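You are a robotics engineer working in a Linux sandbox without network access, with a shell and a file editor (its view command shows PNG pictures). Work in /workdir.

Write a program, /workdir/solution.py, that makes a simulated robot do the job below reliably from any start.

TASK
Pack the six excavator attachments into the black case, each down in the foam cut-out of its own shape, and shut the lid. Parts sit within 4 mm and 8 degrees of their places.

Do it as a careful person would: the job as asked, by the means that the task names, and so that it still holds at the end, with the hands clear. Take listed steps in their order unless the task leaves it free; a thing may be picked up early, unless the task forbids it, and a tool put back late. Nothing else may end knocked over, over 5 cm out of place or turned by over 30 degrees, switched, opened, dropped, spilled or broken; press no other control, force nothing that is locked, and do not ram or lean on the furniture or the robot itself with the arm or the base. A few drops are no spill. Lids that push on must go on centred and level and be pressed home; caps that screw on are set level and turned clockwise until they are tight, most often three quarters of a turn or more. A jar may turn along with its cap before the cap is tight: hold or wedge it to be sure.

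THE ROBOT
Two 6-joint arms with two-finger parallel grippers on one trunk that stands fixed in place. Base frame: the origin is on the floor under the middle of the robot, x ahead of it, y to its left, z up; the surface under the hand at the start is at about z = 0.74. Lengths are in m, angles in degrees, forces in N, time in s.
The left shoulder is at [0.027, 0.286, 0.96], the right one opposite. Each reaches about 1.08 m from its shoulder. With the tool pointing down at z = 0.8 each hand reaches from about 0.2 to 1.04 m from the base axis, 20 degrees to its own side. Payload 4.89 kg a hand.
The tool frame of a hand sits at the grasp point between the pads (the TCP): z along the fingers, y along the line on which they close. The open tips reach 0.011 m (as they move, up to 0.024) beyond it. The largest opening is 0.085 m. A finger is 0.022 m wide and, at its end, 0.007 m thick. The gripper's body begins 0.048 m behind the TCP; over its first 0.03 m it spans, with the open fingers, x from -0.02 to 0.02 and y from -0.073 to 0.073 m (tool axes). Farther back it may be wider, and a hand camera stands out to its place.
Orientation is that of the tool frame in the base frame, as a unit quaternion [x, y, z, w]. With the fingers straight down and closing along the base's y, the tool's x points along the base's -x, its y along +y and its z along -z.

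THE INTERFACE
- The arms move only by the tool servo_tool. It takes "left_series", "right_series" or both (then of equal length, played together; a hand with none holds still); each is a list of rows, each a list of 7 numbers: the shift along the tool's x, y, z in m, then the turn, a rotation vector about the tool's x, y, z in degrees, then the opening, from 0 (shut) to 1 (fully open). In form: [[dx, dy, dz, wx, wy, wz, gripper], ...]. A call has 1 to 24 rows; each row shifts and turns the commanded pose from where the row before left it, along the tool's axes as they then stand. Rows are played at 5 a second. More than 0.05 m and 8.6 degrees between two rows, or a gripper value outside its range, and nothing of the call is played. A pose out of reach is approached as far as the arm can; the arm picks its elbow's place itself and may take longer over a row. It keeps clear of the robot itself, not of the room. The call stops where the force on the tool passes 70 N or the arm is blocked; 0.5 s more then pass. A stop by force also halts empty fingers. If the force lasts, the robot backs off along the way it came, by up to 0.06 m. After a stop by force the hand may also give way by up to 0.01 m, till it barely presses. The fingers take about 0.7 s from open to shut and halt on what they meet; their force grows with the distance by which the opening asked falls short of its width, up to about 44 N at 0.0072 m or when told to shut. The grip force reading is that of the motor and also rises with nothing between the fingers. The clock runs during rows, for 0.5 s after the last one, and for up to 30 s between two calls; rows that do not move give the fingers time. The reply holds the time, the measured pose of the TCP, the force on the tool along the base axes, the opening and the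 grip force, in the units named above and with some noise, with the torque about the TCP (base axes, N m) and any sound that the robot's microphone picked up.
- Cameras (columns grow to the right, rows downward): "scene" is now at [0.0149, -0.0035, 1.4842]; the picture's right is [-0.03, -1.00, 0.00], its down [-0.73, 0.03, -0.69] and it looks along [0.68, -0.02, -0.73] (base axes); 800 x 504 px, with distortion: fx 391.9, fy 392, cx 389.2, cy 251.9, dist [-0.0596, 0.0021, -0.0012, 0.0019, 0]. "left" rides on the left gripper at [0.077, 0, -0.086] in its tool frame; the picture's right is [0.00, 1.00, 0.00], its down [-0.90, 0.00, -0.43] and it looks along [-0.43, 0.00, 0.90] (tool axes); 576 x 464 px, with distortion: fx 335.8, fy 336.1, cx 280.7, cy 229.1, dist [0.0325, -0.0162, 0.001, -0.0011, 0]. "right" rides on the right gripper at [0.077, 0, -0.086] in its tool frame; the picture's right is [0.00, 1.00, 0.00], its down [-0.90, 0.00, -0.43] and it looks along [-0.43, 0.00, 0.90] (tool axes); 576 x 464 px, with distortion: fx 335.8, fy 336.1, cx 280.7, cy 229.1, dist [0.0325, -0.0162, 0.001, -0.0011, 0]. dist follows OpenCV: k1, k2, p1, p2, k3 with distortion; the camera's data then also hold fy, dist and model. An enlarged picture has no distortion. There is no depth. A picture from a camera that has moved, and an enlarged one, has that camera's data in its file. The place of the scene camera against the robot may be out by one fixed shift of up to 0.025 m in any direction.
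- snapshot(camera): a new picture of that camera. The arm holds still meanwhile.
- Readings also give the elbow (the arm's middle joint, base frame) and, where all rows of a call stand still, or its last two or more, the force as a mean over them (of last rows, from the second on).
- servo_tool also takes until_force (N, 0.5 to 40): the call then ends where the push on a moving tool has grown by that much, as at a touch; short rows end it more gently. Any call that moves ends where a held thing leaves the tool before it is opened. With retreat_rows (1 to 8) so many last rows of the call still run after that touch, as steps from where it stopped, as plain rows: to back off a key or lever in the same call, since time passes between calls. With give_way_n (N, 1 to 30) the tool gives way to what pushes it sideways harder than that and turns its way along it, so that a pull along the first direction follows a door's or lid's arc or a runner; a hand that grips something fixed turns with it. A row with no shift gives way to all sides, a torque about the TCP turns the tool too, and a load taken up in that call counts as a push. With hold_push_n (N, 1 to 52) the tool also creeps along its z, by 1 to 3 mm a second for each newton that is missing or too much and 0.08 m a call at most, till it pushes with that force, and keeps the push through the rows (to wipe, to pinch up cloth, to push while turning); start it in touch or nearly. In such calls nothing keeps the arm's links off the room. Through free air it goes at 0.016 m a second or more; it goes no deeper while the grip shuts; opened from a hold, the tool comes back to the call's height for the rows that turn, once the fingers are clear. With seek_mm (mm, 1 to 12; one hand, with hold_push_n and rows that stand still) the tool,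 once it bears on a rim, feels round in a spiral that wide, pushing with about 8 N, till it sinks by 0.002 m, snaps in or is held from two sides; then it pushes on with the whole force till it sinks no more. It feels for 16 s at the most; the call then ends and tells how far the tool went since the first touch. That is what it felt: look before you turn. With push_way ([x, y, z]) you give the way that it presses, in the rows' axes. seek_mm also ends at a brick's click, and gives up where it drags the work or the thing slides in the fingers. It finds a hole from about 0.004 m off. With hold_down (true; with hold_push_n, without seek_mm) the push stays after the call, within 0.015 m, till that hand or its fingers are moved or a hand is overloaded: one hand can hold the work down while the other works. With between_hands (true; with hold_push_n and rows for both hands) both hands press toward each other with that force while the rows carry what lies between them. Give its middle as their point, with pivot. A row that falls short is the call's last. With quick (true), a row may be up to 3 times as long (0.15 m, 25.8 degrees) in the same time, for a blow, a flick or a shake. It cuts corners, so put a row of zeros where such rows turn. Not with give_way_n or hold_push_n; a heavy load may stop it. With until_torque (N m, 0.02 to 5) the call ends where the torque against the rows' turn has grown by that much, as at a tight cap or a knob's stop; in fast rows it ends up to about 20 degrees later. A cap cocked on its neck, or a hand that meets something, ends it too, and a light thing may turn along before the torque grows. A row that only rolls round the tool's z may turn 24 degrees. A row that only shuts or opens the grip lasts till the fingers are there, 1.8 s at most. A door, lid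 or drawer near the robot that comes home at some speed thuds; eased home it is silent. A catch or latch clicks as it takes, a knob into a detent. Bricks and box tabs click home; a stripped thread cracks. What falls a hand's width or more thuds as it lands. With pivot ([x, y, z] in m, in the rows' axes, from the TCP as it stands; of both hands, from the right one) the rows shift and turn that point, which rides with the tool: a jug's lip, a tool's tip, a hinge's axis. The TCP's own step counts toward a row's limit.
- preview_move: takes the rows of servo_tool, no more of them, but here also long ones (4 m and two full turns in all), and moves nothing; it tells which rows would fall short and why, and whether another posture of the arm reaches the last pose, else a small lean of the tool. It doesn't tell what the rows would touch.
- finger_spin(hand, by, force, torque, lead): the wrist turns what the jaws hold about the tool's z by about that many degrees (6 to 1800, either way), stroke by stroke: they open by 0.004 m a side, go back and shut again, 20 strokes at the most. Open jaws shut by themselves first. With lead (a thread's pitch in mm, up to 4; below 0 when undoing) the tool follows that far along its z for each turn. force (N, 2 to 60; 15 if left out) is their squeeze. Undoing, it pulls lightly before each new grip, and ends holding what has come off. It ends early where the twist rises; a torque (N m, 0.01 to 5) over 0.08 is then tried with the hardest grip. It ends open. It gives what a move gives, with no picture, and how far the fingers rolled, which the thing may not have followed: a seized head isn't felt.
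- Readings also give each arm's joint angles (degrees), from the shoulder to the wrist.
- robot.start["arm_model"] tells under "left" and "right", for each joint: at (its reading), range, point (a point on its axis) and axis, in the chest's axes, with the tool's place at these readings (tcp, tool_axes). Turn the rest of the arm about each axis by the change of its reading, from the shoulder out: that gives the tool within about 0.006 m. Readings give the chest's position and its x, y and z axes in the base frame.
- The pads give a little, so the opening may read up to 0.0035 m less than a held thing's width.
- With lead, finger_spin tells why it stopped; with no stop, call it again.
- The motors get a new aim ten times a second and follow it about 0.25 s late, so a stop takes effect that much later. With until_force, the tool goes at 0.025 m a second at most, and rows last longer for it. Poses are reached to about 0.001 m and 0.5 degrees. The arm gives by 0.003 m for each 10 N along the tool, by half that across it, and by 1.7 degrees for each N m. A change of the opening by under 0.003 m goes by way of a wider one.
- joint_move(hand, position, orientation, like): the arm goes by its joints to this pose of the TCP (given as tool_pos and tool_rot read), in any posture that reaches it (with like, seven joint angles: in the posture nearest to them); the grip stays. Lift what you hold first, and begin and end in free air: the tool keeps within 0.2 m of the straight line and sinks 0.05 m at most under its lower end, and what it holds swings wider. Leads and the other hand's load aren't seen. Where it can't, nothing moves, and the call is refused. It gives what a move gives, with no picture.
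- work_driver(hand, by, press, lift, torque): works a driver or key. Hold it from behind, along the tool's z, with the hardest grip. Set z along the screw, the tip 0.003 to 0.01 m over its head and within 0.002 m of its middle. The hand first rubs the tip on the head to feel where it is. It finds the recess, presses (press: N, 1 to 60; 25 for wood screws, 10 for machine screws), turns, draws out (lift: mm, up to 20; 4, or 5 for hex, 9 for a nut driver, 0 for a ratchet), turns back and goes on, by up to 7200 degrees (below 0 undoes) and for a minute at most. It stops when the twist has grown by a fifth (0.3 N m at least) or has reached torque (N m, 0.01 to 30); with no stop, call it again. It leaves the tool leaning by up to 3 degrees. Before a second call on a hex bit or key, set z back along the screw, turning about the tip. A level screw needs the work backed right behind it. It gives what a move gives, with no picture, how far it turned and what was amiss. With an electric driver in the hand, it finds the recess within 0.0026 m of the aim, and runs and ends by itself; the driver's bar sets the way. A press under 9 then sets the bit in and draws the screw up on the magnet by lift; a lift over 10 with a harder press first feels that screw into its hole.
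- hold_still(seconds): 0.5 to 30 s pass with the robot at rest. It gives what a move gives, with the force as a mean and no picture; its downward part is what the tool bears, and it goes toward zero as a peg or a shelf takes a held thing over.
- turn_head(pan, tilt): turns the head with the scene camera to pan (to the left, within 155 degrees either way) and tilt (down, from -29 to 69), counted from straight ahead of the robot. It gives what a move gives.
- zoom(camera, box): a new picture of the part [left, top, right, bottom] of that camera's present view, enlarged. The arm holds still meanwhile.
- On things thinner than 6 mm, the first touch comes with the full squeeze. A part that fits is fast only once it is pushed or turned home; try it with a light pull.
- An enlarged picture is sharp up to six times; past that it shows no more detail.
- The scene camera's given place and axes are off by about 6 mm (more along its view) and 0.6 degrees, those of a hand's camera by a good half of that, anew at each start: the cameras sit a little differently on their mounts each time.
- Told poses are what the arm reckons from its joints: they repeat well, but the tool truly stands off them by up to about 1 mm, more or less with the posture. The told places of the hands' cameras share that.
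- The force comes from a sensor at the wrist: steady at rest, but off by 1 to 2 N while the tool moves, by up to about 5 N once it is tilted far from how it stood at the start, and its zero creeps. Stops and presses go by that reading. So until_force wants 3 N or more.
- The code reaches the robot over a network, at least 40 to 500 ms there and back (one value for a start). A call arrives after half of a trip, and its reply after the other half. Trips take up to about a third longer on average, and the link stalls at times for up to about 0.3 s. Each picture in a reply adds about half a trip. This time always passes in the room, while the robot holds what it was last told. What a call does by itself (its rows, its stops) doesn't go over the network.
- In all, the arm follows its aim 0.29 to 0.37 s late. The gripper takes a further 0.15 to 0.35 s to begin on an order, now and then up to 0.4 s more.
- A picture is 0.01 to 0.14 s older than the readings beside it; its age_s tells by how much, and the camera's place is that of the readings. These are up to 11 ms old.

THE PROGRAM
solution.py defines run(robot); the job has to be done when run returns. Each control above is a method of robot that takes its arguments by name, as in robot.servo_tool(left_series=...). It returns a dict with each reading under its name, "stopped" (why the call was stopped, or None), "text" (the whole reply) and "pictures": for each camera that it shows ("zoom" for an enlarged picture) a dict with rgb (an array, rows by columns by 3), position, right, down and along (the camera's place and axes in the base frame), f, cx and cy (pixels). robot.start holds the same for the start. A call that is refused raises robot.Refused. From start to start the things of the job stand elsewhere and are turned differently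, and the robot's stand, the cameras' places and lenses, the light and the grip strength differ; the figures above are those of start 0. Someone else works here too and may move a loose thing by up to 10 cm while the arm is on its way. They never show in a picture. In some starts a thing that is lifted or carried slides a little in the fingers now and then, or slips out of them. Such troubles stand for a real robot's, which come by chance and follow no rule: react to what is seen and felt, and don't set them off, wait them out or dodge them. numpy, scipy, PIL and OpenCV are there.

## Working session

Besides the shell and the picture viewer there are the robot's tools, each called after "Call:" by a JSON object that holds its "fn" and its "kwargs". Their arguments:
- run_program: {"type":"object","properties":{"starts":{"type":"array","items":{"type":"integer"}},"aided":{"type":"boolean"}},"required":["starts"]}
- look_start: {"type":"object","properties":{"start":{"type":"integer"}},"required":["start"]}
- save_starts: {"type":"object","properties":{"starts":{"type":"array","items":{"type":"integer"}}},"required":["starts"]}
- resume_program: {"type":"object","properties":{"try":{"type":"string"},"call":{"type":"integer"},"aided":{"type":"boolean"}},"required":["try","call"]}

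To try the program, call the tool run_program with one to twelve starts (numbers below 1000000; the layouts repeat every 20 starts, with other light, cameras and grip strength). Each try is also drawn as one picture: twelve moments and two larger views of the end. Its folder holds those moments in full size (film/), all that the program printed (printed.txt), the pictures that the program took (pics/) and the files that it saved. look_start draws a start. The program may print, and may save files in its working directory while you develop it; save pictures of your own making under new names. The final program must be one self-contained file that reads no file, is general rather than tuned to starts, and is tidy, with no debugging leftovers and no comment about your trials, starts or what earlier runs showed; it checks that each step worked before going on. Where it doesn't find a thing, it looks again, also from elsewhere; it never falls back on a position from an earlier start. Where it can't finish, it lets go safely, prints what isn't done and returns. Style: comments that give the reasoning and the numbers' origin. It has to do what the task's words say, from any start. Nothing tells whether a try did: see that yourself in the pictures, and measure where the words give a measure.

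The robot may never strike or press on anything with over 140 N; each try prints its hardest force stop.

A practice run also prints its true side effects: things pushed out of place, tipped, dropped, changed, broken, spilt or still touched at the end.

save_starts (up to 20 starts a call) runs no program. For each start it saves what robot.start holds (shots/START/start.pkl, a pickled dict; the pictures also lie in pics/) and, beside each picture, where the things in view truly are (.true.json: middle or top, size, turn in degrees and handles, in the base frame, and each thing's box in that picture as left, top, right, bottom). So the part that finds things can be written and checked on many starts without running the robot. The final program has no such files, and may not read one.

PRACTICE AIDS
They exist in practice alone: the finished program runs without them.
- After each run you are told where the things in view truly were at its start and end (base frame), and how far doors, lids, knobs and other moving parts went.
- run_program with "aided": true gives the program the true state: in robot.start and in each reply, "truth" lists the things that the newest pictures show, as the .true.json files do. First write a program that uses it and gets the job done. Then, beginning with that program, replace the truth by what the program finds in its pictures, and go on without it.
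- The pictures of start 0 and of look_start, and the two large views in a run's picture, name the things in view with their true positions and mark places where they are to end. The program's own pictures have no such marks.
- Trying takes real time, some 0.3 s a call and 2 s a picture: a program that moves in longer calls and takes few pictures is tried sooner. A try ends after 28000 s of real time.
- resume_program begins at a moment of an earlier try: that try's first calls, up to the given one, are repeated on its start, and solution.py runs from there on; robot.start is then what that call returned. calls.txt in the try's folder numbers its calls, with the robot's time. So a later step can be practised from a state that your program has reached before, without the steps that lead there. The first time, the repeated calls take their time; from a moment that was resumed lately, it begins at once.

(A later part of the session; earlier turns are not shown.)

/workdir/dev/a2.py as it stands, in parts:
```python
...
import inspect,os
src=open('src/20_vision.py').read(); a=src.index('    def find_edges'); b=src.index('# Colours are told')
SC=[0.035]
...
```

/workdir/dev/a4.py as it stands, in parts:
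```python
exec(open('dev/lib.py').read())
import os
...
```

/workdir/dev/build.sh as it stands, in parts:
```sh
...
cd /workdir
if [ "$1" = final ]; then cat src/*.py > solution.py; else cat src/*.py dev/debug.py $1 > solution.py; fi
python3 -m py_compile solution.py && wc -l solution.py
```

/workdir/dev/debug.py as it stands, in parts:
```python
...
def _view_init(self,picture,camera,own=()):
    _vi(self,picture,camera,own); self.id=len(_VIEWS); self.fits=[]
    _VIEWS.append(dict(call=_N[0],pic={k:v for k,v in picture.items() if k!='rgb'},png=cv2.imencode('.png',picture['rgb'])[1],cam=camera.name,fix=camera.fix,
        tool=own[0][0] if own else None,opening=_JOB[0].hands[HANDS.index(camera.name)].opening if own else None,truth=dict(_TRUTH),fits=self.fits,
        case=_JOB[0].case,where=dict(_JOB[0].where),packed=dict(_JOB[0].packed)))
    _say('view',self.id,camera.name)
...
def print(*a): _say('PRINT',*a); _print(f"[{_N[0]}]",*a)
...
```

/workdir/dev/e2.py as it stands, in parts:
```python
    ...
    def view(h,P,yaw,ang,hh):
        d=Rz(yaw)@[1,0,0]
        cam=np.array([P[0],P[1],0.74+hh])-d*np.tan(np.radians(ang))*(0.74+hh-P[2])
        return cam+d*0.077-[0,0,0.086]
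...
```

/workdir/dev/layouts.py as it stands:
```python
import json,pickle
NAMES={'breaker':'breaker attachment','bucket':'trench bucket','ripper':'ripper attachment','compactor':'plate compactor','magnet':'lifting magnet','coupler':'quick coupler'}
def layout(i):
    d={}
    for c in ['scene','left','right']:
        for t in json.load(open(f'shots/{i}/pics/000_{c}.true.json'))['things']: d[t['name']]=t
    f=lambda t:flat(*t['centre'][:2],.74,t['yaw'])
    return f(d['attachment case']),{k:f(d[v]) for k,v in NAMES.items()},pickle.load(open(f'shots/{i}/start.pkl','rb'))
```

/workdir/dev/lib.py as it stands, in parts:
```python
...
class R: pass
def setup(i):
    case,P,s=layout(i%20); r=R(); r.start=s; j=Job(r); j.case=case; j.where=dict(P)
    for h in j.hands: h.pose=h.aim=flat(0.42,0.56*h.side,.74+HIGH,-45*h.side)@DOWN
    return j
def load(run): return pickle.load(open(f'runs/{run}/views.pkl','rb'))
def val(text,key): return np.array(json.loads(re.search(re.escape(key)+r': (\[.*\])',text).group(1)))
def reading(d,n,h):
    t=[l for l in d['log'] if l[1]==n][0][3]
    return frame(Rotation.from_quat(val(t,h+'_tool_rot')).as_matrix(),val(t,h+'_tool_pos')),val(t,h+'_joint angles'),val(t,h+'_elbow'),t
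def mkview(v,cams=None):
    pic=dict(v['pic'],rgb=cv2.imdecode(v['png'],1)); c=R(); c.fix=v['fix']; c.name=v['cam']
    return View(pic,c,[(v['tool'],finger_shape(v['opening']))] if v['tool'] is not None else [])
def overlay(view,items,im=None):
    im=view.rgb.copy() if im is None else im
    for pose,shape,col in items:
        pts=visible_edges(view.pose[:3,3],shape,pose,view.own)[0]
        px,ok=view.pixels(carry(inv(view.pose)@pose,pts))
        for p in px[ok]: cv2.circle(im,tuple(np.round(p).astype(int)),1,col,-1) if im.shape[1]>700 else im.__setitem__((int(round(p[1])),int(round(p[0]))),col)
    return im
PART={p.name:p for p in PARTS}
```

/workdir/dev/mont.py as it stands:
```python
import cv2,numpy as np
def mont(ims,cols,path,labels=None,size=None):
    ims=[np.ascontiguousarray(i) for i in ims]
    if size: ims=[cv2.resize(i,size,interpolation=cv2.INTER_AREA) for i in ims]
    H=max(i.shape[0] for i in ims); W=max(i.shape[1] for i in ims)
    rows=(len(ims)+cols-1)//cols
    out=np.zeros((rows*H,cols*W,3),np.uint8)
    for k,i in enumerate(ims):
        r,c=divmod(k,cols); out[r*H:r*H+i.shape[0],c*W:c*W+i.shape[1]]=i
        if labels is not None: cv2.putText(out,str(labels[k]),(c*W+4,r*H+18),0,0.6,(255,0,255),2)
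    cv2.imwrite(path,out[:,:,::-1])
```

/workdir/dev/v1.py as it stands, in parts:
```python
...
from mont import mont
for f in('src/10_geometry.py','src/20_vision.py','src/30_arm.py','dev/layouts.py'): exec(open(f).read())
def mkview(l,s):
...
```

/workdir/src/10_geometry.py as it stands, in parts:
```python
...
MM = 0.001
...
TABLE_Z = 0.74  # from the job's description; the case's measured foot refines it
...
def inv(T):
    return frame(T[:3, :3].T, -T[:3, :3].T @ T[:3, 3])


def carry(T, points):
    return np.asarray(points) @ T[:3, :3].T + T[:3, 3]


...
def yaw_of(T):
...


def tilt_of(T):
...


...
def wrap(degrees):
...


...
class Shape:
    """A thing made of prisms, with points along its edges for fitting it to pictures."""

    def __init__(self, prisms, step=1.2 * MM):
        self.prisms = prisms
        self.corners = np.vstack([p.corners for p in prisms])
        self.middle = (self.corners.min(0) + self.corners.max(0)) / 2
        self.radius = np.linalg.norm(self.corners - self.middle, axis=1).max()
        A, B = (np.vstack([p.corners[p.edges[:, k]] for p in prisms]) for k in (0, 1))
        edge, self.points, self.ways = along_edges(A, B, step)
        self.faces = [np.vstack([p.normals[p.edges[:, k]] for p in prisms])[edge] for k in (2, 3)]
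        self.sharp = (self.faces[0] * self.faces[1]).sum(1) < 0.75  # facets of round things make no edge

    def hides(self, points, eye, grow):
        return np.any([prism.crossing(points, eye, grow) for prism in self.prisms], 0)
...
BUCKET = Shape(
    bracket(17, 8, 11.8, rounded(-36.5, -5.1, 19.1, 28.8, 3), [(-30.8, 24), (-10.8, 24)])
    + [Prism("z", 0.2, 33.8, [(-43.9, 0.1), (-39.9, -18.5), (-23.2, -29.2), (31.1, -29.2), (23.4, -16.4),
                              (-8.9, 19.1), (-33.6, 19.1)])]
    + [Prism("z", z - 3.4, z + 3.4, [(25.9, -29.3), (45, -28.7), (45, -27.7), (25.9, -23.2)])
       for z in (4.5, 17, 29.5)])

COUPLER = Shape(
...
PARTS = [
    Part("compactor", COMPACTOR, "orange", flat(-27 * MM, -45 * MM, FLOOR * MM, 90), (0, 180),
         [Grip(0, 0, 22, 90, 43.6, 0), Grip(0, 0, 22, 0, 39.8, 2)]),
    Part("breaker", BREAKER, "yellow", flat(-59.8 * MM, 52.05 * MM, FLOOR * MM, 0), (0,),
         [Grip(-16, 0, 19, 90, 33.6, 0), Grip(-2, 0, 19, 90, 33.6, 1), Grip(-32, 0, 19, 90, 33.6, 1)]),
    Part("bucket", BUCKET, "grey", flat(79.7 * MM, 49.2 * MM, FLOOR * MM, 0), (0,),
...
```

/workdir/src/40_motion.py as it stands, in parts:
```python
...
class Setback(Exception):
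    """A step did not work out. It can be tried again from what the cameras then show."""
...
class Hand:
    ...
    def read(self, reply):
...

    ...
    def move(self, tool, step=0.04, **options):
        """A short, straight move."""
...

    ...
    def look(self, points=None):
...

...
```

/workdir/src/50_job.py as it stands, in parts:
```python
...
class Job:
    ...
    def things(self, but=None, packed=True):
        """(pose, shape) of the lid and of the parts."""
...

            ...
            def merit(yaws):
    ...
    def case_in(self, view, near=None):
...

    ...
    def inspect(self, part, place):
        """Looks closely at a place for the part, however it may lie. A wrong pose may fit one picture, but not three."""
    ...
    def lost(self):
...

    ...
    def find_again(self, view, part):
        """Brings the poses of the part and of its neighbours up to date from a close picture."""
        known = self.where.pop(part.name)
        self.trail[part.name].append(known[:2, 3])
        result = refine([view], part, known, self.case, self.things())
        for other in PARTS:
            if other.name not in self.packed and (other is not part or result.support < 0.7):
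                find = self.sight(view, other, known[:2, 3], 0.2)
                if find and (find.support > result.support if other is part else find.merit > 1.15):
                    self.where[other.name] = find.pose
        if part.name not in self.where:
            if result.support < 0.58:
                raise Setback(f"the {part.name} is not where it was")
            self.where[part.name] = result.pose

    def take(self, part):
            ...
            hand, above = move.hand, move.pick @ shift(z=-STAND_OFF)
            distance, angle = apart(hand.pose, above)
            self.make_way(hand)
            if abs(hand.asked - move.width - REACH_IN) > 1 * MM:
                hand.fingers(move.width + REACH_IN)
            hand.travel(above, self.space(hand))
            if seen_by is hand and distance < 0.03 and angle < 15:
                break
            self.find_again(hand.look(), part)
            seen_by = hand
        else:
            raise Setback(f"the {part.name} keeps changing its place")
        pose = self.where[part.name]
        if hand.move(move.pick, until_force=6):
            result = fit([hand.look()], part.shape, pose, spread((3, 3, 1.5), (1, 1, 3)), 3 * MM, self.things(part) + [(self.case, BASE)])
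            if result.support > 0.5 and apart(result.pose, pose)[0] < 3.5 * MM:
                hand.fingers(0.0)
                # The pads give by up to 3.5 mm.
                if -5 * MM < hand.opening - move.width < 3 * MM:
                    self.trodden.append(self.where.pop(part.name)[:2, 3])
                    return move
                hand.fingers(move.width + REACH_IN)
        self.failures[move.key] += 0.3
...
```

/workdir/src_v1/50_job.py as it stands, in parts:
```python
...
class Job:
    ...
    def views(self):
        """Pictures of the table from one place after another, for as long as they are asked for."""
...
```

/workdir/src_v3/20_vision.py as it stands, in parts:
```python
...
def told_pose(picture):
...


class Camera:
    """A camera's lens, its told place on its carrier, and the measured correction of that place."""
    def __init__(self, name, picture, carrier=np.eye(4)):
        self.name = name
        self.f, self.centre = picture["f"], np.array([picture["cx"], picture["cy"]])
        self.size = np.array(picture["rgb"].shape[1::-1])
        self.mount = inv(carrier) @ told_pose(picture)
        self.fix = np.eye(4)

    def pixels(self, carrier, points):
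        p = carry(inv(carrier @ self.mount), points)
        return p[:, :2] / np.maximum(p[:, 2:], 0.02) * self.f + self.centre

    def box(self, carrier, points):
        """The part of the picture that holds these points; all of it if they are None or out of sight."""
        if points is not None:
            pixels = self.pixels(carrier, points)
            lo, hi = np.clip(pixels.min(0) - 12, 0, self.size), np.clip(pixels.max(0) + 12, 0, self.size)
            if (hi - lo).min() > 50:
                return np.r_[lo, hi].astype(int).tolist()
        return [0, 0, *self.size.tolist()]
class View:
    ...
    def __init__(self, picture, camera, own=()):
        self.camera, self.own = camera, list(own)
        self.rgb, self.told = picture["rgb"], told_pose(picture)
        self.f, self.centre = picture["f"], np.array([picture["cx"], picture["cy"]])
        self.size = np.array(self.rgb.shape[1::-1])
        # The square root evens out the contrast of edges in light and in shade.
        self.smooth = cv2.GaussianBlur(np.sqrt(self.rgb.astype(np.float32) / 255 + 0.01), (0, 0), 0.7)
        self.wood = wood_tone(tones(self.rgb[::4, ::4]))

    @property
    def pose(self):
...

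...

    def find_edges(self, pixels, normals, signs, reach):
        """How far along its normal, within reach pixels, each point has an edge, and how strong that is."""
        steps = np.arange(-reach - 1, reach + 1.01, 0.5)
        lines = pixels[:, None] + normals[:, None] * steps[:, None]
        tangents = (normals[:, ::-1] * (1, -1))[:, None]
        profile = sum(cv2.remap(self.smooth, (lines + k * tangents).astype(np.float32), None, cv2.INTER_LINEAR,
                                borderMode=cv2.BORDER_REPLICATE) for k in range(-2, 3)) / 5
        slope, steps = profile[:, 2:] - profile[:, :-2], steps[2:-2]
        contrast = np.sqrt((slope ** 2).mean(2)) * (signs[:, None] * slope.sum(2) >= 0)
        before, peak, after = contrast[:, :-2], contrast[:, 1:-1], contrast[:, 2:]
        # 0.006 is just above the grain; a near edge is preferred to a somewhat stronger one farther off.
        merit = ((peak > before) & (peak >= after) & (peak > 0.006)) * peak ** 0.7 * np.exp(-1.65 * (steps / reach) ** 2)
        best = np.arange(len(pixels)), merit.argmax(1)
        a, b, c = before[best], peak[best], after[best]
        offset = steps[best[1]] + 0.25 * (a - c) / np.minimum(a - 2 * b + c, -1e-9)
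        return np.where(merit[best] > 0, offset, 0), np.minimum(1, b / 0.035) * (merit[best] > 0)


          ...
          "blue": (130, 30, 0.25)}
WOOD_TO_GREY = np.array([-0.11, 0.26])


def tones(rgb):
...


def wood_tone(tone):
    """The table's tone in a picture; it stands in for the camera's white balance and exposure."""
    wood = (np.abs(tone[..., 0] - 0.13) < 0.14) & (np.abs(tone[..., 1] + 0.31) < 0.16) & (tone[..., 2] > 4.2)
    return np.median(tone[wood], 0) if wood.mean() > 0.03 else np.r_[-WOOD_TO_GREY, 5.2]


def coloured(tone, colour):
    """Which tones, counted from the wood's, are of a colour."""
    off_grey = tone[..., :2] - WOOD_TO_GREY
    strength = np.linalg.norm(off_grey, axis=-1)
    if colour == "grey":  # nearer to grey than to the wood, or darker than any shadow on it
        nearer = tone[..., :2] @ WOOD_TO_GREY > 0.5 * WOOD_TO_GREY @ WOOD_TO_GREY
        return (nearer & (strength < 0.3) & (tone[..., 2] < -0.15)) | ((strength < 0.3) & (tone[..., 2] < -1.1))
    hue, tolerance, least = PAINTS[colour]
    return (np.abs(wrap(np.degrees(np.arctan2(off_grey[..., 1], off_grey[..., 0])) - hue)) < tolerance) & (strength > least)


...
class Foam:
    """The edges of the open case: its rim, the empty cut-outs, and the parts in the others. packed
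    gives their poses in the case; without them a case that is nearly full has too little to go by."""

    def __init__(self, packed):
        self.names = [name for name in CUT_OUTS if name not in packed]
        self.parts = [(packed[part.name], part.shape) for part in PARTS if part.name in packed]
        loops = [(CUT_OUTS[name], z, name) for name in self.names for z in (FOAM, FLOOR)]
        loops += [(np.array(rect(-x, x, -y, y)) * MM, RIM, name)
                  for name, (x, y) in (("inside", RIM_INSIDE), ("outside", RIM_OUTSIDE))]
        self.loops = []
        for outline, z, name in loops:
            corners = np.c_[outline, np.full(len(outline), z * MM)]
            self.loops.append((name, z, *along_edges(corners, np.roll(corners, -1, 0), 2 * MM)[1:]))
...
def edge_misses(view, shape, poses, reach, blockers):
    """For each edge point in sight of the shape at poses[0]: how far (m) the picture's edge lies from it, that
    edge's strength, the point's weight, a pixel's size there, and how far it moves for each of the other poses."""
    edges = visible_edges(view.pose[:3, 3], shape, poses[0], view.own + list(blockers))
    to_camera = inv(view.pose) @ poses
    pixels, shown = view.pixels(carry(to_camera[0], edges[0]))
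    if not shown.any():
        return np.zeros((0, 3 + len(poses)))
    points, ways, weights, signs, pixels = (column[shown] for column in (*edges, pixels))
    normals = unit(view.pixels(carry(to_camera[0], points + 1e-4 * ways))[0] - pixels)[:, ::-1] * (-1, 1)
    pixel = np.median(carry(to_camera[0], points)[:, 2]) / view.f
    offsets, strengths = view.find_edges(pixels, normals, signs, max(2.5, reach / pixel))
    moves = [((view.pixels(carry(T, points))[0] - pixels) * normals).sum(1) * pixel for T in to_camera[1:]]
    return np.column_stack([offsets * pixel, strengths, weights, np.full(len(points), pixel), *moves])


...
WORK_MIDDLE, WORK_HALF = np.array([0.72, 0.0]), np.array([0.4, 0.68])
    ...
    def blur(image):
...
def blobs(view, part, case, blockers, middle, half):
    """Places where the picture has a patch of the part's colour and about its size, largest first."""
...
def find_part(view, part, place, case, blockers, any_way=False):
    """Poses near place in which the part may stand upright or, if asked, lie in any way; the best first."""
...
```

```bash
cd /workdir && cp -r src src_v4 && python3 - <<'E'
import re
p='src/20_vision.py'; s=open(p).read()
s=s.replace('''        self.mount = inv(carrier) @ told_pose(picture)
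        self.fix = np.eye(4)

''','''        self.mount = inv(carrier) @ told_pose(picture)
        self.fix = np.eye(4)
        self.wood, self.wood_count = np.r_[-WOOD_TO_GREY, 5.2], 0

    def note_wood(self, tone):
        """Each camera has a colour cast of its own. The wood's tone in it is the commonest of the brighter
        tones that it sees on the table, taken from the picture that has most of that."""
        tone = tone[tone[:, 2] > np.percentile(tone[:, 2], 90) - 0.6]
        alike = np.linalg.norm(tone[:, None, :2] - tone[:, :2], axis=2) < 0.05
        wood = tone[alike[alike.sum(1).argmax()]]
        if len(wood) > self.wood_count:
            self.wood, self.wood_count = np.median(wood, 0), len(wood)

''')
s=s.replace('''        self.wood = wood_tone(tones(self.rgb[::4, ::4]))
''','''        self.wood = self.wood_tone()
''')
s=s.replace('''    def find_edges(self, pixels, normals, signs, reach):
''','''    def wood_tone(self):
        """The table's tone in this picture; it stands in for white balance and exposure."""
        tone = tones(cv2.blur(self.rgb, (3, 3))[::4, ::4])
        pixels, shown = self.pixels(carry(inv(self.pose), TABLE_POINTS))
        if shown.any():
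            self.camera.note_wood(tone[tuple(pixels[shown, ::-1].astype(int).T // 4)])
        off = tone - self.camera.wood
        wood = (np.linalg.norm(off[..., :2], axis=-1) < 0.1) & (off[..., 2] > -0.9)
        return np.median(tone[wood], 0) if wood.mean() > 0.03 else self.camera.wood

    def find_edges(self, pixels, normals, signs, reach):
''')
a=s.index('def wood_tone(tone):'); b=s.index('def coloured(')
s=s[:a]+s[b:]
s=s.replace('''WOOD_TO_GREY = np.array([-0.11, 0.26])
''','''WOOD_TO_GREY = np.array([-0.11, 0.26])
TABLE_POINTS = np.array(list(itertools.product(np.arange(0.55, 0.95, 0.02), np.arange(-0.45, 0.45, 0.02), [TABLE_Z])))
''')
open(p,'w').write(s)
p='dev/lib.py'; s=open(p).read()
s=s.replace('''    pic=dict(v['pic'],rgb=cv2.imdecode(v['png'],1)); c=R(); c.fix=v['fix']; c.name=v['cam']
''','''    pic=dict(v['pic'],rgb=cv2.imdecode(v['png'],1)); c=Camera(v['cam'],pic); c.fix=v['fix']
    if 'wood' in v: c.wood,c.wood_count=v['wood']
''')
s=s.replace('''def load(run): return pickle.load(open(f'runs/{run}/views.pkl','rb'))
''','''def load(run):
    d=pickle.load(open(f'runs/{run}/views.pkl','rb')); last={}; n=Counter()
    for v in d['views']:
        if v['cam'] in last: v['wood']=last[v['cam']]
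        n[v['cam']]+=1
        if n[v['cam']]<=4: c=mkview(v).camera; last[v['cam']]=v['wood']=(c.wood,c.wood_count)
    return d
''')
open(p,'w').write(s)
E
cat > dev/a5.py <<'E'
exec(open('dev/lib.py').read())
import os
np.set_printoptions(precision=2,suppress=True,linewidth=200,floatmode='fixed',sign=' ')
def old(tone):
    wood = (np.abs(tone[..., 0] - 0.13) < 0.14) & (np.abs(tone[..., 1] + 0.31) < 0.16) & (tone[..., 2] > 4.2)
    return np.median(tone[wood], 0) if wood.mean() > 0.03 else np.r_[-WOOD_TO_GREY, 5.2]
for run in sorted(os.listdir('runs')):
    if run<'013' or not os.path.exists(f'runs/{run}/views.pkl'): continue
    d=load(run); out=defaultdict(list)
    for v in d['views'][:45]:
        w=mkview(v); out[v['cam']].append(np.r_[w.wood-w.camera.wood,w.wood-old(tones(w.rgb[::4,::4])),w.camera.wood,w.camera.wood_count])
    for c,a in out.items():
        a=np.array(a); print(run,f'{c:6s}',len(a),'cam',a[0,6:9],int(a[0,9]),a[-1,6:9],int(a[-1,9]),'pic-cam max',np.abs(a[:,:3]).max(0),'new-old med',np.median(a[:,3:6],0),'max',np.abs(a[:,3:6]).max(0))
E
time python3 dev/a5.py | cut -c1-190
```

```text
013_start0 scene  1 cam [ 0.10 -0.20  5.02] 564 [ 0.10 -0.20  5.02] 564 pic-cam max [ 0.01  0.04  0.18] new-old med [ 0.00  0.04 -0.10] max [ 0.00  0.04  0.10]
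013_start0 left   4 cam [ 0.11 -0.20  4.77] 465 [ 0.11 -0.20  4.77] 465 pic-cam max [ 0.00  0.02  0.08] new-old med [-0.00  0.00 -0.00] max [ 0.00  0.01  0.01]
013_start0 right  7 cam [ 0.12 -0.19  5.14] 422 [ 0.12 -0.19  5.14] 422 pic-cam max [ 0.00  0.01  0.18] new-old med [-0.00  0.01  0.02] max [ 0.00  0.01  0.04]
013_start1 scene  1 cam [ 0.14 -0.26  5.18] 592 [ 0.14 -0.26  5.18] 592 pic-cam max [ 0.00  0.05  0.13] new-old med [ 0.00 -0.01 -0.03] max [ 0.00  0.01  0.03]
013_start1 left   4 cam [ 0.15 -0.29  5.04] 470 [ 0.15 -0.29  5.04] 470 pic-cam max [ 0.00  0.01  0.15] new-old med [ 0.00 -0.00  0.00] max [ 0.01  0.01  0.01]
013_start1 right  5 cam [ 0.13 -0.25  5.22] 429 [ 0.13 -0.25  5.22] 429 pic-cam max [ 0.00  0.01  0.06] new-old med [-0.00  0.00  0.00] max [ 0.00  0.00  0.01]
013_start12 scene  1 cam [ 0.14 -0.29  4.89] 462 [ 0.14 -0.29  4.89] 462 pic-cam max [ 0.01  0.06  0.20] new-old med [ 0.01 -0.02 -0.07] max [ 0.01  0.02  0.07]
013_start12 left   5 cam [ 0.15 -0.29  5.05] 404 [ 0.15 -0.29  5.05] 404 pic-cam max [ 0.01  0.02  0.14] new-old med [ 0.00 -0.01 -0.01] max [ 0.01  0.02  0.06]
013_start12 right  4 cam [ 0.17 -0.31  5.00] 391 [ 0.17 -0.31  5.00] 391 pic-cam max [ 0.01  0.03  0.15] new-old med [ 0.00 -0.01 -0.01] max [ 0.01  0.08  0.04]
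013_start2 scene  1 cam [ 0.09 -0.22  5.13] 555 [ 0.09 -0.22  5.13] 555 pic-cam max [ 0.00  0.04  0.14] new-old med [-0.00  0.03  0.01] max [ 0.00  0.03  0.01]
013_start2 left   5 cam [ 0.17 -0.26  5.22] 414 [ 0.17 -0.26  5.22] 414 pic-cam max [ 0.00  0.01  0.14] new-old med [ 0.00 -0.00 -0.01] max [ 0.00  0.00  0.01]
013_start2 right  4 cam [ 0.10 -0.20  5.11] 585 [ 0.10 -0.20  5.11] 585 pic-cam max [ 0.00  0.01  0.10] new-old med [-0.00  0.00  0.00] max [ 0.00  0.00  0.01]
013_start4 scene  1 cam [ 0.15 -0.30  5.25] 595 [ 0.15 -0.30  5.25] 595 pic-cam max [ 0.00  0.02  0.09] new-old med [ 0.00 -0.01 -0.02] max [ 0.00  0.01  0.02]
013_start4 left   4 cam [ 0.15 -0.31  5.06] 449 [ 0.15 -0.31  5.06] 449 pic-cam max [ 0.01  0.03  0.15] new-old med [ 0.00 -0.00  0.01] max [ 0.00  0.01  0.02]
013_start4 right  5 cam [ 0.13 -0.25  5.19] 251 [ 0.13 -0.25  5.19] 251 pic-cam max [ 0.01  0.01  0.14] new-old med [ 0.00 -0.00  0.00] max [ 0.00  0.00  0.01]
013_start5 scene  1 cam [ 0.12 -0.28  4.71] 541 [ 0.12 -0.28  4.71] 541 pic-cam max [ 0.00  0.03  0.12] new-old med [ 0.00 -0.04 -0.05] max [ 0.00  0.04  0.05]
013_start5 left   7 cam [ 0.14 -0.29  4.92] 507 [ 0.14 -0.29  4.92] 507 pic-cam max [ 0.01  0.03  0.06] new-old med [ 0.00 -0.00  0.00] max [ 0.00  0.01  0.01]
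013_start5 right  4 cam [ 0.13 -0.28  4.89] 500 [ 0.13 -0.28  4.89] 500 pic-cam max [ 0.01  0.03  0.06] new-old med [ 0.00 -0.00  0.00] max [ 0.00  0.01  0.01]
014_start0 scene  4 cam [ 0.10 -0.20  5.02] 566 [ 0.10 -0.19  5.10] 590 pic-cam max [ 0.01  0.05  0.18] new-old med [ 0.00  0.04 -0.09] max [ 0.00  0.05  0.10]
014_start0 left   8 cam [ 0.11 -0.21  4.75] 455 [ 0.11 -0.21  4.75] 455 pic-cam max [ 0.02  0.03  0.33] new-old med [-0.00  0.00 -0.01] max [ 0.01  0.01  0.09]
014_start0 right  33 cam [ 0.11 -0.19  5.15] 405 [ 0.11 -0.19  5.15] 405 pic-cam max [ 0.02  0.04  0.36] new-old med [-0.00  0.00  0.01] max [ 0.01  0.02  0.16]
014_start13 scene  3 cam [ 0.15 -0.34  5.04] 542 [ 0.15 -0.34  5.04] 552 pic-cam max [ 0.01  0.05  0.16] new-old med [ 0.01 -0.02 -0.07] max [ 0.01  0.02  0.07]
014_start13 left   17 cam [ 0.12 -0.32  4.98] 387 [ 0.12 -0.32  4.98] 387 pic-cam max [ 0.01  0.03  0.16] new-old med [ 0.00 -0.01  0.01] max [ 0.01  0.02  0.04]
014_start13 right  25 cam [ 0.10 -0.31  5.11] 474 [ 0.10 -0.31  5.11] 474 pic-cam max [ 0.02  0.06  0.28] new-old med [ 0.00 -0.00  0.01] max [ 0.01  0.02  0.06]
014_start18 scene  3 cam [ 0.18 -0.29  5.04] 547 [ 0.18 -0.29  5.04] 547 pic-cam max [ 0.00  0.04  0.09] new-old med [ 0.00 -0.01 -0.03] max [ 0.00  0.01  0.03]
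014_start18 left   22 cam [ 0.18 -0.30  5.04] 421 [ 0.18 -0.30  5.04] 421 pic-cam max [ 0.02  0.05  0.22] new-old med [ 0.00 -0.01 -0.02] max [ 0.01  0.09  0.08]
014_start18 right  20 cam [ 0.12 -0.25  5.11] 377 [ 0.12 -0.25  5.11] 377 pic-cam max [ 0.01  0.03  0.18] new-old med [ 0.00 -0.00  0.00] max [ 0.00  0.00  0.01]
014_start3 scene  4 cam [ 0.16 -0.26  5.16] 447 [ 0.16 -0.26  5.16] 464 pic-cam max [ 0.00  0.02  0.08] new-old med [ 0.00 -0.01 -0.01] max [ 0.00  0.01  0.02]
014_start3 left   17 cam [ 0.16 -0.27  5.11] 518 [ 0.16 -0.27  5.11] 518 pic-cam max [ 0.01  0.04  0.16] new-old med [ 0.00 -0.00  0.00] max [ 0.00  0.00  0.02]
014_start3 right  24 cam [ 0.10 -0.24  5.00] 338 [ 0.10 -0.24  5.00] 338 pic-cam max [ 0.03  0.05  0.38] new-old med [-0.00  0.00  0.00] max [ 0.00  0.00  0.01]
014_start6 scene  4 cam [ 0.14 -0.31  5.05] 541 [ 0.14 -0.30  5.09] 599 pic-cam max [ 0.01  0.07  0.18] new-old med [ 0.00 -0.01 -0.04] max [ 0.00  0.01  0.05]
014_start6 left   10 cam [ 0.07 -0.28  5.11] 464 [ 0.07 -0.28  5.11] 464 pic-cam max [ 0.01  0.04  0.21] new-old med [ 0.00 -0.00 -0.01] max [ 0.00  0.01  0.04]
014_start6 right  31 cam [ 0.10 -0.28  4.98] 460 [ 0.10 -0.28  4.98] 460 pic-cam max [ 0.01  0.04  0.28] new-old med [ 0.00 -0.00 -0.01] max [ 0.01  0.04  0.07]
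014_start9 scene  3 cam [ 0.14 -0.25  5.02] 419 [ 0.13 -0.24  5.06] 453 pic-cam max [ 0.01  0.04  0.26] new-old med [-0.00  0.00  0.01] max [ 0.00  0.00  0.02]
014_start9 left   27 cam [ 0.11 -0.20  5.02] 358 [ 0.11 -0.20  5.02] 358 pic-cam max [ 0.03  0.04  0.38] new-old med [-0.00  0.00  0.00] max [ 0.01  0.02  0.04]
014_start9 right  15 cam [ 0.13 -0.26  5.05] 402 [ 0.13 -0.26  5.05] 402 pic-cam max [ 0.01  0.03  0.19] new-old med [ 0.00 -0.00  0.00] max [ 0.00  0.00  0.01]
015_start42 scene  1 cam [ 0.12 -0.34  4.89] 553 [ 0.12 -0.34  4.89] 553 pic-cam max [ 0.01  0.03  0.16] new-old med [ 0.01 -0.04 -0.06] max [ 0.01  0.04  0.06]
015_start42 left   31 cam [ 0.16 -0.33  5.04] 392 [ 0.16 -0.33  5.04] 392 pic-cam max [ 0.01  0.04  0.26] new-old med [ 0.00 -0.00  0.00] max [ 0.01  0.02  0.06]
015_start42 right  13 cam [ 0.18 -0.34  4.91] 554 [ 0.18 -0.34  4.91] 554 pic-cam max [ 0.01  0.02  0.30] new-old med [ 0.00 -0.01  0.01] max [ 0.05  0.11  0.47]
015_start47 scene  4 cam [ 0.09 -0.29  5.03] 527 [ 0.09 -0.29  5.03] 527 pic-cam max [ 0.00  0.05  0.11] new-old med [ 0.00 -0.01 -0.03] max [ 0.00  0.02  0.04]
015_start47 left   20 cam [-0.16 -0.11  5.15] 398 [-0.16 -0.11  5.15] 398 pic-cam max [ 0.03  0.04  0.36] new-old med [-0.27  0.15 -0.07] max [ 0.29  0.19  0.31]
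015_start47 right  21 cam [ 0.10 -0.26  5.08] 547 [ 0.10 -0.26  5.08] 547 pic-cam max [ 0.01  0.03  0.19] new-old med [ 0.00 -0.00  0.00] max [ 0.00  0.00  0.01]
015_start48 scene  2 cam [ 0.10 -0.25  5.12] 511 [ 0.10 -0.24  5.20] 572 pic-cam max [ 0.01  0.03  0.18] new-old med [-0.00  0.00  0.01] max [ 0.00  0.00  0.02]
015_start48 left   32 cam [ 0.14 -0.26  5.09] 265 [ 0.14 -0.26  5.09] 265 pic-cam max [ 0.05  0.02  0.38] new-old med [ 0.00 -0.00  0.00] max [ 0.07  0.06  0.43]
015_start48 right  11 cam [ 0.15 -0.26  5.13] 462 [ 0.15 -0.26  5.13] 462 pic-cam max [ 0.01  0.02  0.26] new-old med [ 0.00 -0.00  0.00] max [ 0.00  0.00  0.01]
015_start58 scene  1 cam [ 0.13 -0.27  4.99] 517 [ 0.13 -0.27  4.99] 517 pic-cam max [ 0.01  0.03  0.12] new-old med [ 0.00 -0.01 -0.01] max [ 0.00  0.01  0.01]
015_start58 left   17 cam [ 0.12 -0.28  4.93] 441 [ 0.12 -0.28  4.93] 441 pic-cam max [ 0.01  0.04  0.16] new-old med [ 0.00 -0.00  0.00] max [ 0.00  0.00  0.01]
015_start58 right  25 cam [ 0.18 -0.28  5.05] 362 [ 0.18 -0.28  5.05] 362 pic-cam max [ 0.01  0.03  0.24] new-old med [ 0.00 -0.00  0.00] max [ 0.00  0.01  0.02]
real	0m9.441s
user	0m8.580s
sys	0m0.878s
```

```bash
cd /workdir && python3 - <<'E'
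p='src/10_geometry.py'; s=open(p).read()
s=s.replace('''    """A thing made of prisms, with points along its edges for fitting it to pictures."""

    def __init__(self, prisms, step=1.2 * MM):
        self.prisms = prisms
''','''    """A thing made of prisms, with points along its edges for fitting it to pictures.
    contrast is that of a plain edge on it, in the square root of the brightness."""

    def __init__(self, prisms, step=1.2 * MM, contrast=0.035):
        self.prisms, self.contrast = prisms, contrast
''')
s=s.replace('''       for z in (4.5, 17, 29.5)])
''','''       for z in (4.5, 17, 29.5)], contrast=0.02)  # dark grey hardly stands out from foam or shadow
''')
open(p,'w').write(s)
p='src/20_vision.py'; s=open(p).read()
s=s.replace('''has an edge, and how strong that is."""''','''has an edge, and that edge's contrast."""''')
s=s.replace('''np.minimum(1, b / 0.035) * (merit[best] > 0)''','''b * (merit[best] > 0)''')
s=s.replace('''    offsets, strengths = view.find_edges(pixels, normals, signs, max(2.5, reach / pixel))
''','''    offsets, contrasts = view.find_edges(pixels, normals, signs, max(2.5, reach / pixel))
    strengths = np.minimum(1, contrasts / shape.contrast)
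''')
s=s.replace('''too little to go by."""

''','''too little to go by."""
    contrast = 0.035

''')
open(p,'w').write(s)
p='src/50_job.py'; s=open(p).read()
s=s.replace('''        if part.name not in self.where:
            if result.support < 0.58:
                raise Setback(f"the {part.name} is not where it was")
            self.where[part.name] = result.pose
''','''        if part.name not in self.where and result.support > 0.58:
            self.where[part.name] = result.pose
''')
s=s.replace('''            self.find_again(hand.look(), part)
            seen_by = hand
''','''            self.find_again(hand.look(), part)
            if part in self.lost():
                self.failures[move.key] += 1  # should it be there after all, another grip gives another view
                self.inspect(part, self.trail[part.name][-1])
                raise Setback(f"the {part.name} was not found as it was last seen")
            seen_by = hand
''')
open(p,'w').write(s)
p='dev/debug.py'; s=open(p).read()
s=s.replace("cam=camera.name,fix=camera.fix,","cam=camera.name,fix=camera.fix,wood=(camera.wood,camera.wood_count),")
open(p,'w').write(s)
E
sed -i "s/^def load(run):/def load(run):/" dev/lib.py; python3 - <<'E'
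p='/workdir/dev/lib.py'; s=open(p).read()
s=s.replace("        if v['cam'] in last: v['wood']","        if 'wood' in v: continue\n        if v['cam'] in last: v['wood']")
open(p,'w').write(s)
E
cat dev/a1.py; cat dev/a2.py; ls dev/v1.py && cat dev/v1.py dev/v2.py
```

```text
exec(open('dev/lib.py').read())
d=load('015_start47'); ims=[]
for i in (26,50,22,24):
    v=d['views'][i]; view=mkview(v); case=v['case']; lid=[(lid_frame(case),LID)]; m=np.array([.657,.083])
    plan=Plan(view,m,.2,case[2,3]+FOAM*MM,2.5*MM,lid); mask=paint_in(plan,'grey',case)
    b=blobs(view,PART['bucket'],case,lid,m,.2); print(i,view.wood,np.round(b,3).tolist(), plan.tone[80,80], [ (round(f.merit,2),round(f.support,2)) for p in b[:4] for f in find_part(view,PART['bucket'],p,case,lid)[:1]])
    ims+=[cv2.resize(plan.rgb,(400,400)),cv2.resize(np.dstack([mask*255,mask*255,plan.known*128]).astype(np.uint8),(400,400),interpolation=0)]
mont(ims,4,'tmp/v.png')
exec(open('dev/lib.py').read())
import inspect,os
src=open('src/20_vision.py').read(); a=src.index('    def find_edges'); b=src.index('# Colours are told')
SC=[0.035]
exec('class V2:\n'+src[a:b].replace('b / 0.035','b / SC[0]')); View.find_edges=V2.find_edges
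rows=[]
for run in sys.argv[2:]:
    d=load(run)
    for vi,v in enumerate(d['views'][:110]):
        if v['case'] is None or not v['fits']: continue
        view=None
        for p in PARTS:
            fs=[f for f in v['fits'] if f[0]==p.name and f[4]>60]
            if not fs: continue
            t=v['truth'].get(NAMES[p.name])
            fs.sort(key=lambda f:-f[3]); keep=[]
            def diff(A,B):
                dd=np.linalg.norm(carry(A,p.shape.middle)-carry(B,p.shape.middle))
                return dd,(np.degrees(np.arccos(np.clip(A[:3,2]@B[:3,2],-1,1))) if p.name=='magnet' else min(apart(A,B@turn('z',k))[1] for k in p.turns))
            for f in fs:
                if all(diff(f[2],g[2])[0]>.007 or diff(f[2],g[2])[1]>15 for g in keep): keep.append(f)
                if len(keep)==3: break
            for k,f in enumerate(keep):
                if f[3]<.25: continue
                if t:
                    dd=np.linalg.norm(carry(f[2],p.shape.middle)-t['centre']); dt=abs(tilt_of(f[2])-t['tilt']); dy=0 if p.name=='magnet' or t['tilt']>60 else min(abs(wrap(yaw_of(f[2])+s-t['yaw'])) for s in p.turns)
                    lab=1 if k==0 and dd<.004 and dt<6 and dy<6 else 0 if dd>.012 or dt>18 or dy>18 else None
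                    if v['cam']=='scene' and lab==0 and k==0: lab=None
                else: lab=(1 if f[3]>.5 else None) if k==0 else (0 if keep[0][3]>.5 else None)
                if lab is None: continue
                view=view or mkview(v); pk=v['packed'] if isinstance(v['packed'],dict) else {}
                bl=[(lid_frame(v['case']),LID),(v['case'],BASE)]+[(T,PART[n].shape) for n,T in {**v['where'],**{n:v['case']@T for n,T in pk.items()}}.items() if n!=p.name]
                s=[]
                for SC[0] in (.035,.027,.02,.015): s.append(fit([view],p.shape,f[2],spread(.05,.05),MM,bl).support)
                rows.append((run,vi,v['cam'],p.name,lab,f[3],f[4],s))
    print(run,len(rows),flush=True)
pickle.dump(rows,open(f'tmp/sup{sys.argv[1]}.pkl','wb'))
dev/v1.py
import sys,time,pickle; sys.path.insert(0,'dev')
from mont import mont
for f in('src/10_geometry.py','src/20_vision.py','src/30_arm.py','dev/layouts.py'): exec(open(f).read())
def mkview(l,s):
    c=l['src']; tool=lambda r:frame(Rotation.from_quat(r[c+'_tool_rot']).as_matrix(),r[c+'_tool_pos'])
    if c=='scene': return View(l['pic'],Camera(c,l['pic']))
    return View(l['pic'],Camera(c,l['pic']),[(tool(l['read']),finger_shape(l['read'][c+'_opening']))])
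def overlay(v,items,im=None):
    im=v.rgb.copy() if im is None else im
    for shape,pose,bl in items:
        P=visible_edges(v.pose[:3,3],shape,pose,v.own+list(bl))[0]; u,ok=v.pixels(carry(inv(v.pose)@pose,P))
        for q in u[ok]: cv2.circle(im,tuple(np.round(q*8).astype(int)),5,(0,255,255),-1,cv2.LINE_AA,3)
    return im
if __name__=='__main__':
  for i in range(20,30):
    L=pickle.load(open(f'runs/005_start{i}/log.pkl','rb')); case,P,s=layout(i%20); out=[]
    for l in L[:3]:
        v=mkview(l,s); t=time.time(); r=find_case(v,Foam(CUT_OUTS),.74); d=inv(case)@r.pose
        out.append(f"{l['src'][0]} sup {r.support:.2f} n {r.seen:4d} d {np.round((r.pose[:3,3]-case[:3,3])*1000).astype(int)} {yaw_of(d):.1f}".ljust(50))
    print(i,*out,round(time.time()-t,1))
exec(open('dev/v1.py').read().split("if __name__")[0])
BASE=Shape(BASE_BOXES[:1]+BASE_BOXES[1:],1)
for i in range(20,30):
    L=pickle.load(open(f'runs/005_start{i}/log.pkl','rb')); case,P,s=layout(i%20)
    for l in L[:3]:
        v=mkview(l,s); r=find_case(v,Foam(CUT_OUTS),.74)
        if r.support>0.5: v.camera.fix=inv(v.told)@case@inv(r.pose)@v.told if l['src']=='scene' else np.eye(4)
        out=[];t=time.time()
        for part in PARTS:
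            bl=[(lid_frame(case),LID),(case,BASE)]
            o=''
            for b in blobs(v,part,.765,bl)[:4]:
                f=find_part(v,part,b,.74,bl)
                if f:
                    e=np.linalg.norm(f.pose[:2,3]-P[part.name][:2,3])*1000; a=min(abs(wrap(yaw_of(inv(P[part.name])@f.pose)+t)) for t in part.turns)*(part.name!='magnet')
                    o+=f" {f.likeness*100:.0f}/{f.support*100:.0f}"+(f"(X{e:.0f},{a:.0f})" if e>20 or a>8 else '')
            out.append((part.name[:4]+o).ljust(22))
        print(i,l['src'][0],*out,round(time.time()-t,1))
```

```bash
cd /workdir && cat > dev/a6.py <<'E'
exec(open('dev/lib.py').read())
import os
runs=[r for r in sorted(os.listdir('runs')) if r>='013' and os.path.exists(f'runs/{r}/views.pkl')][int(sys.argv[1])::2]
for run in runs:
    d=load(run); i=int(run.split('start')[1]); j=setup(i); P=dict(j.where); j.where={}
    for k,v in enumerate(d['views'][:6]):
        w=mkview(v); out=[]
        if v['cam']=='scene':
            c=j.case_in(w)
            if c is not None: w.camera.fix=inv(w.told)@j.case@inv(c)@w.pose
        for part in PARTS:
            lid=j.things()[:1]; o=''
            for pl in blobs(w,part,j.case,lid,WORK_MIDDLE,WORK_HALF)[:4]:
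                f=find_part(w,part,pl,j.case,lid)[0]
                e=np.linalg.norm(f.pose[:2,3]-P[part.name][:2,3])*1000; a=min(abs(wrap(yaw_of(inv(P[part.name])@f.pose)+t)) for t in part.turns)*(part.name!='magnet')
                ok=f.merit>1 and f.support>.55 and tilt_of(f.pose)<15; good=e<15 and a<10
                if good: o+=f" {f.merit*100:.0f}"+('' if ok else 'm')
                elif ok: o+=f" X{f.merit*100:.0f}({e:.0f},{a:.0f})"
                elif f.merit>.8: o+=f" x{f.merit*100:.0f}"
            out.append((part.name[:3]+o).ljust(13))
        if k<3 or any('X' in o for o in out): print(run,k,v['cam'][0],*out,flush=True)
E
(python3 dev/a6.py 0 > tmp/a6_0.txt & python3 dev/a6.py 1 > tmp/a6_1.txt; wait); cat tmp/a6_0.txt tmp/a6_1.txt | sort
```

```text
013_start0 0 s com 123       bre 122       buc x94 137 x96 rip 124       cou 135       mag 136      
013_start0 1 l com           bre 122       buc           rip 121       cou 147       mag 132      
013_start0 2 r com 140       bre           buc 138       rip 130       cou           mag          
013_start1 0 s com X105(20,0) bre 124       buc x82 x95 X121(19,1) rip X129(16,2) cou 134       mag 143      
013_start1 1 l com           bre 123       buc           rip           cou 134       mag 134      
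013_start1 2 r com 124       bre 126       buc X109(754,112) 146 rip 137       cou           mag          
013_start12 0 s com 124       bre 124       buc x90 139 x89 rip 120       cou 124       mag 141      
013_start12 1 l com           bre 127       buc 145       rip 124       cou 136       mag 131      
013_start12 2 r com 128       bre           buc 131       rip 121       cou           mag          
013_start2 0 s com 126       bre 128       buc x85 x91 118 rip 129       cou 127       mag 147      
013_start2 1 l com           bre 134       buc           rip           cou 138       mag 149      
013_start2 2 r com 138       bre 123       buc 146       rip 134       cou 125       mag          
013_start4 0 s com 128       bre 127       buc x98 142 X112(438,70) rip 134       cou 134       mag 146 x81  
013_start4 1 l com           bre 135       buc X116(419,169) rip           cou 139       mag 134      
013_start4 2 r com 114       bre           buc 137       rip 113       cou           mag 144      
013_start5 0 s com 127       bre 123       buc x92 132 x87 rip 125       cou 127       mag 145      
013_start5 1 l com           bre 132       buc 119       rip 133       cou 153       mag 141      
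013_start5 2 r com 129       bre           buc 127       rip 121       cou           mag 139      
013_start5 3 l com           bre           buc X102(357,20) rip           cou           mag 142      
014_start0 0 s com 123       bre 122       buc x95 137 x95 rip 125       cou 135       mag 136      
014_start0 1 l com           bre 121       buc 11m       rip 123       cou 147       mag 138      
014_start0 2 r com 136       bre           buc 136       rip 131       cou -34m      mag          
014_start13 0 s com 112       bre 125       buc x92 x82 X109(601,170) 119 rip 122       cou 135       mag 142      
014_start13 1 l com           bre 125       buc           rip           cou 142       mag 153      
014_start13 2 r com 127       bre 120       buc 137 X102(522,84) rip 120       cou 101       mag          
014_start18 0 s com 119       bre 112       buc x90 x93 136 rip 125       cou 133       mag 139 x80  
014_start18 1 l com           bre 125       buc           rip           cou 148       mag 134      
014_start18 2 r com 124       bre           buc X111(625,174) 142 rip 132       cou           mag          
014_start3 0 s com 127       bre 126       buc 142 x91 x92 rip 125       cou 137       mag 144      
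014_start3 1 l com 106       bre 118       buc           rip 100       cou 78m       mag 134      
014_start3 2 r com 123       bre           buc 141       rip 132       cou           mag          
014_start6 0 s com 116       bre 121       buc x91 132 X114(388,92) rip 124       cou 133       mag 144 x85  
014_start6 1 l com           bre 126       buc           rip           cou 149       mag 146      
014_start6 2 r com 100       bre 131       buc x99 143   rip 133       cou           mag 150      
014_start9 0 s com 121       bre 121       buc x92 131 x91 rip 124       cou 130       mag 141      
014_start9 1 l com 109       bre 67m       buc 127       rip 112       cou           mag 150      
014_start9 2 r com 131       bre           buc 125       rip 117       cou           mag          
015_start42 0 s com 121       bre 123       buc x86 x88 X105(522,95) 103 rip 123       cou 121       mag 140      
015_start42 1 l com           bre 121       buc x107      rip x94       cou 135       mag 138      
015_start42 2 r com 137       bre 125       buc 146       rip 133       cou 129       mag          
015_start47 0 s com 123       bre 122       buc x85 x90   rip 122       cou 133       mag 139      
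015_start47 1 l com           bre 120       buc           rip x81       cou 143       mag 139      
015_start47 2 r com 133       bre 116       buc 145 X100(637,173) rip 126       cou           mag 142      
015_start48 0 s com 121       bre 124       buc x89 137 x94 rip 127       cou 132       mag 141      
015_start48 1 l com           bre 131       buc           rip           cou 144       mag 136      
015_start48 2 r com 120       bre           buc 137       rip 124       cou           mag          
015_start58 0 s com 123       bre 120       buc x94 x84 139 rip 127       cou 139       mag 142 x87  
015_start58 1 l com           bre 125       buc           rip           cou 149       mag 128      
015_start58 2 r com 124       bre           buc X110(662,55) 145 rip 132       cou           mag          
```

```bash
cd /workdir && cat > dev/a7.py <<'E'
exec(open('dev/lib.py').read())
ims=[]; part=PART['bucket']
for run,k in [('013_start4',1),('013_start4',0),('014_start6',0),('013_start1',2),('014_start18',2),('015_start58',2),('014_start13',0),('015_start42',0),('015_start42',1),('015_start47',0),('013_start5',3),('013_start0',0)]:
    d=load(run); i=int(run.split('start')[1]); j=setup(i); P=dict(j.where); j.where={}
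    v=d['views'][k]; w=mkview(v)
    if v['cam']=='scene':
        c=j.case_in(w)
        if c is not None: w.camera.fix=inv(w.told)@j.case@inv(c)@w.pose
    lid=j.things()[:1]; res={}
    for con in(.035,.02):
        BUCKET.contrast=con
        fs=[find_part(w,part,pl,j.case,lid)[0] for pl in blobs(w,part,j.case,lid,WORK_MIDDLE,WORK_HALF)[:4]]
        fs=[f for f in fs if np.linalg.norm(f.pose[:2,3]-P['bucket'][:2,3])>.05]; f=max(fs,key=lambda f:f.merit); res[con]=(round(f.merit,2),round(f.support,2))
    print(run,k,res,f.pose[:3,3].round(3))
    im=overlay(w,[(f.pose,BUCKET,(0,255,255))]); c=w.pixels(carry(inv(w.pose),f.pose[None,:3,3]))[0][0]
    ims.append(cv2.resize(cv2.getRectSubPix(im,(200,200),tuple(map(float,c))),(300,300)))
mont(ims,4,'tmp/v.png')
E
python3 dev/a7.py
```

```text
013_start4 1 {0.035: (np.float64(1.17), np.float64(0.72)), 0.02: (np.float64(1.16), np.float64(0.72))} [ 0.383 -0.178  0.74 ]
013_start4 0 {0.035: (np.float64(1.1), np.float64(0.6)), 0.02: (np.float64(1.12), np.float64(0.61))} [ 1.066 -0.695  0.74 ]
014_start6 0 {0.035: (np.float64(1.09), np.float64(0.59)), 0.02: (np.float64(1.14), np.float64(0.64))} [ 1.125 -0.677  0.74 ]
013_start1 2 {0.035: (np.float64(1.05), np.float64(0.79)), 0.02: (np.float64(1.09), np.float64(0.77))} [0.399 0.258 0.741]
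014_start18 2 {0.035: (np.float64(1.1), np.float64(0.99)), 0.02: (np.float64(1.11), np.float64(0.99))} [0.408 0.239 0.74 ]
015_start58 2 {0.035: (np.float64(1.08), np.float64(0.94)), 0.02: (np.float64(1.1), np.float64(0.96))} [0.397 0.275 0.74 ]
014_start13 0 {0.035: (np.float64(1.01), np.float64(0.53)), 0.02: (np.float64(1.09), np.float64(0.6))} [ 1.145 -0.619  0.74 ]
015_start42 0 {0.035: (np.float64(0.98), np.float64(0.52)), 0.02: (np.float64(1.05), np.float64(0.6))} [ 1.095 -0.696  0.741]
015_start42 1 {0.035: (np.float64(1.01), np.float64(0.77)), 0.02: (np.float64(1.07), np.float64(0.83))} [ 0.808 -0.146  0.755]
015_start47 0 {0.035: (np.float64(0.9), np.float64(0.45)), 0.02: (np.float64(0.9), np.float64(0.46))} [ 0.385 -0.257  0.74 ]
013_start5 3 {0.035: (np.float64(0.97), np.float64(0.65)), 0.02: (np.float64(1.02), np.float64(0.65))} [0.459 0.099 0.74 ]
013_start0 0 {0.035: (np.float64(0.93), np.float64(0.4)), 0.02: (np.float64(0.96), np.float64(0.44))} [0.41  0.657 0.745]
```

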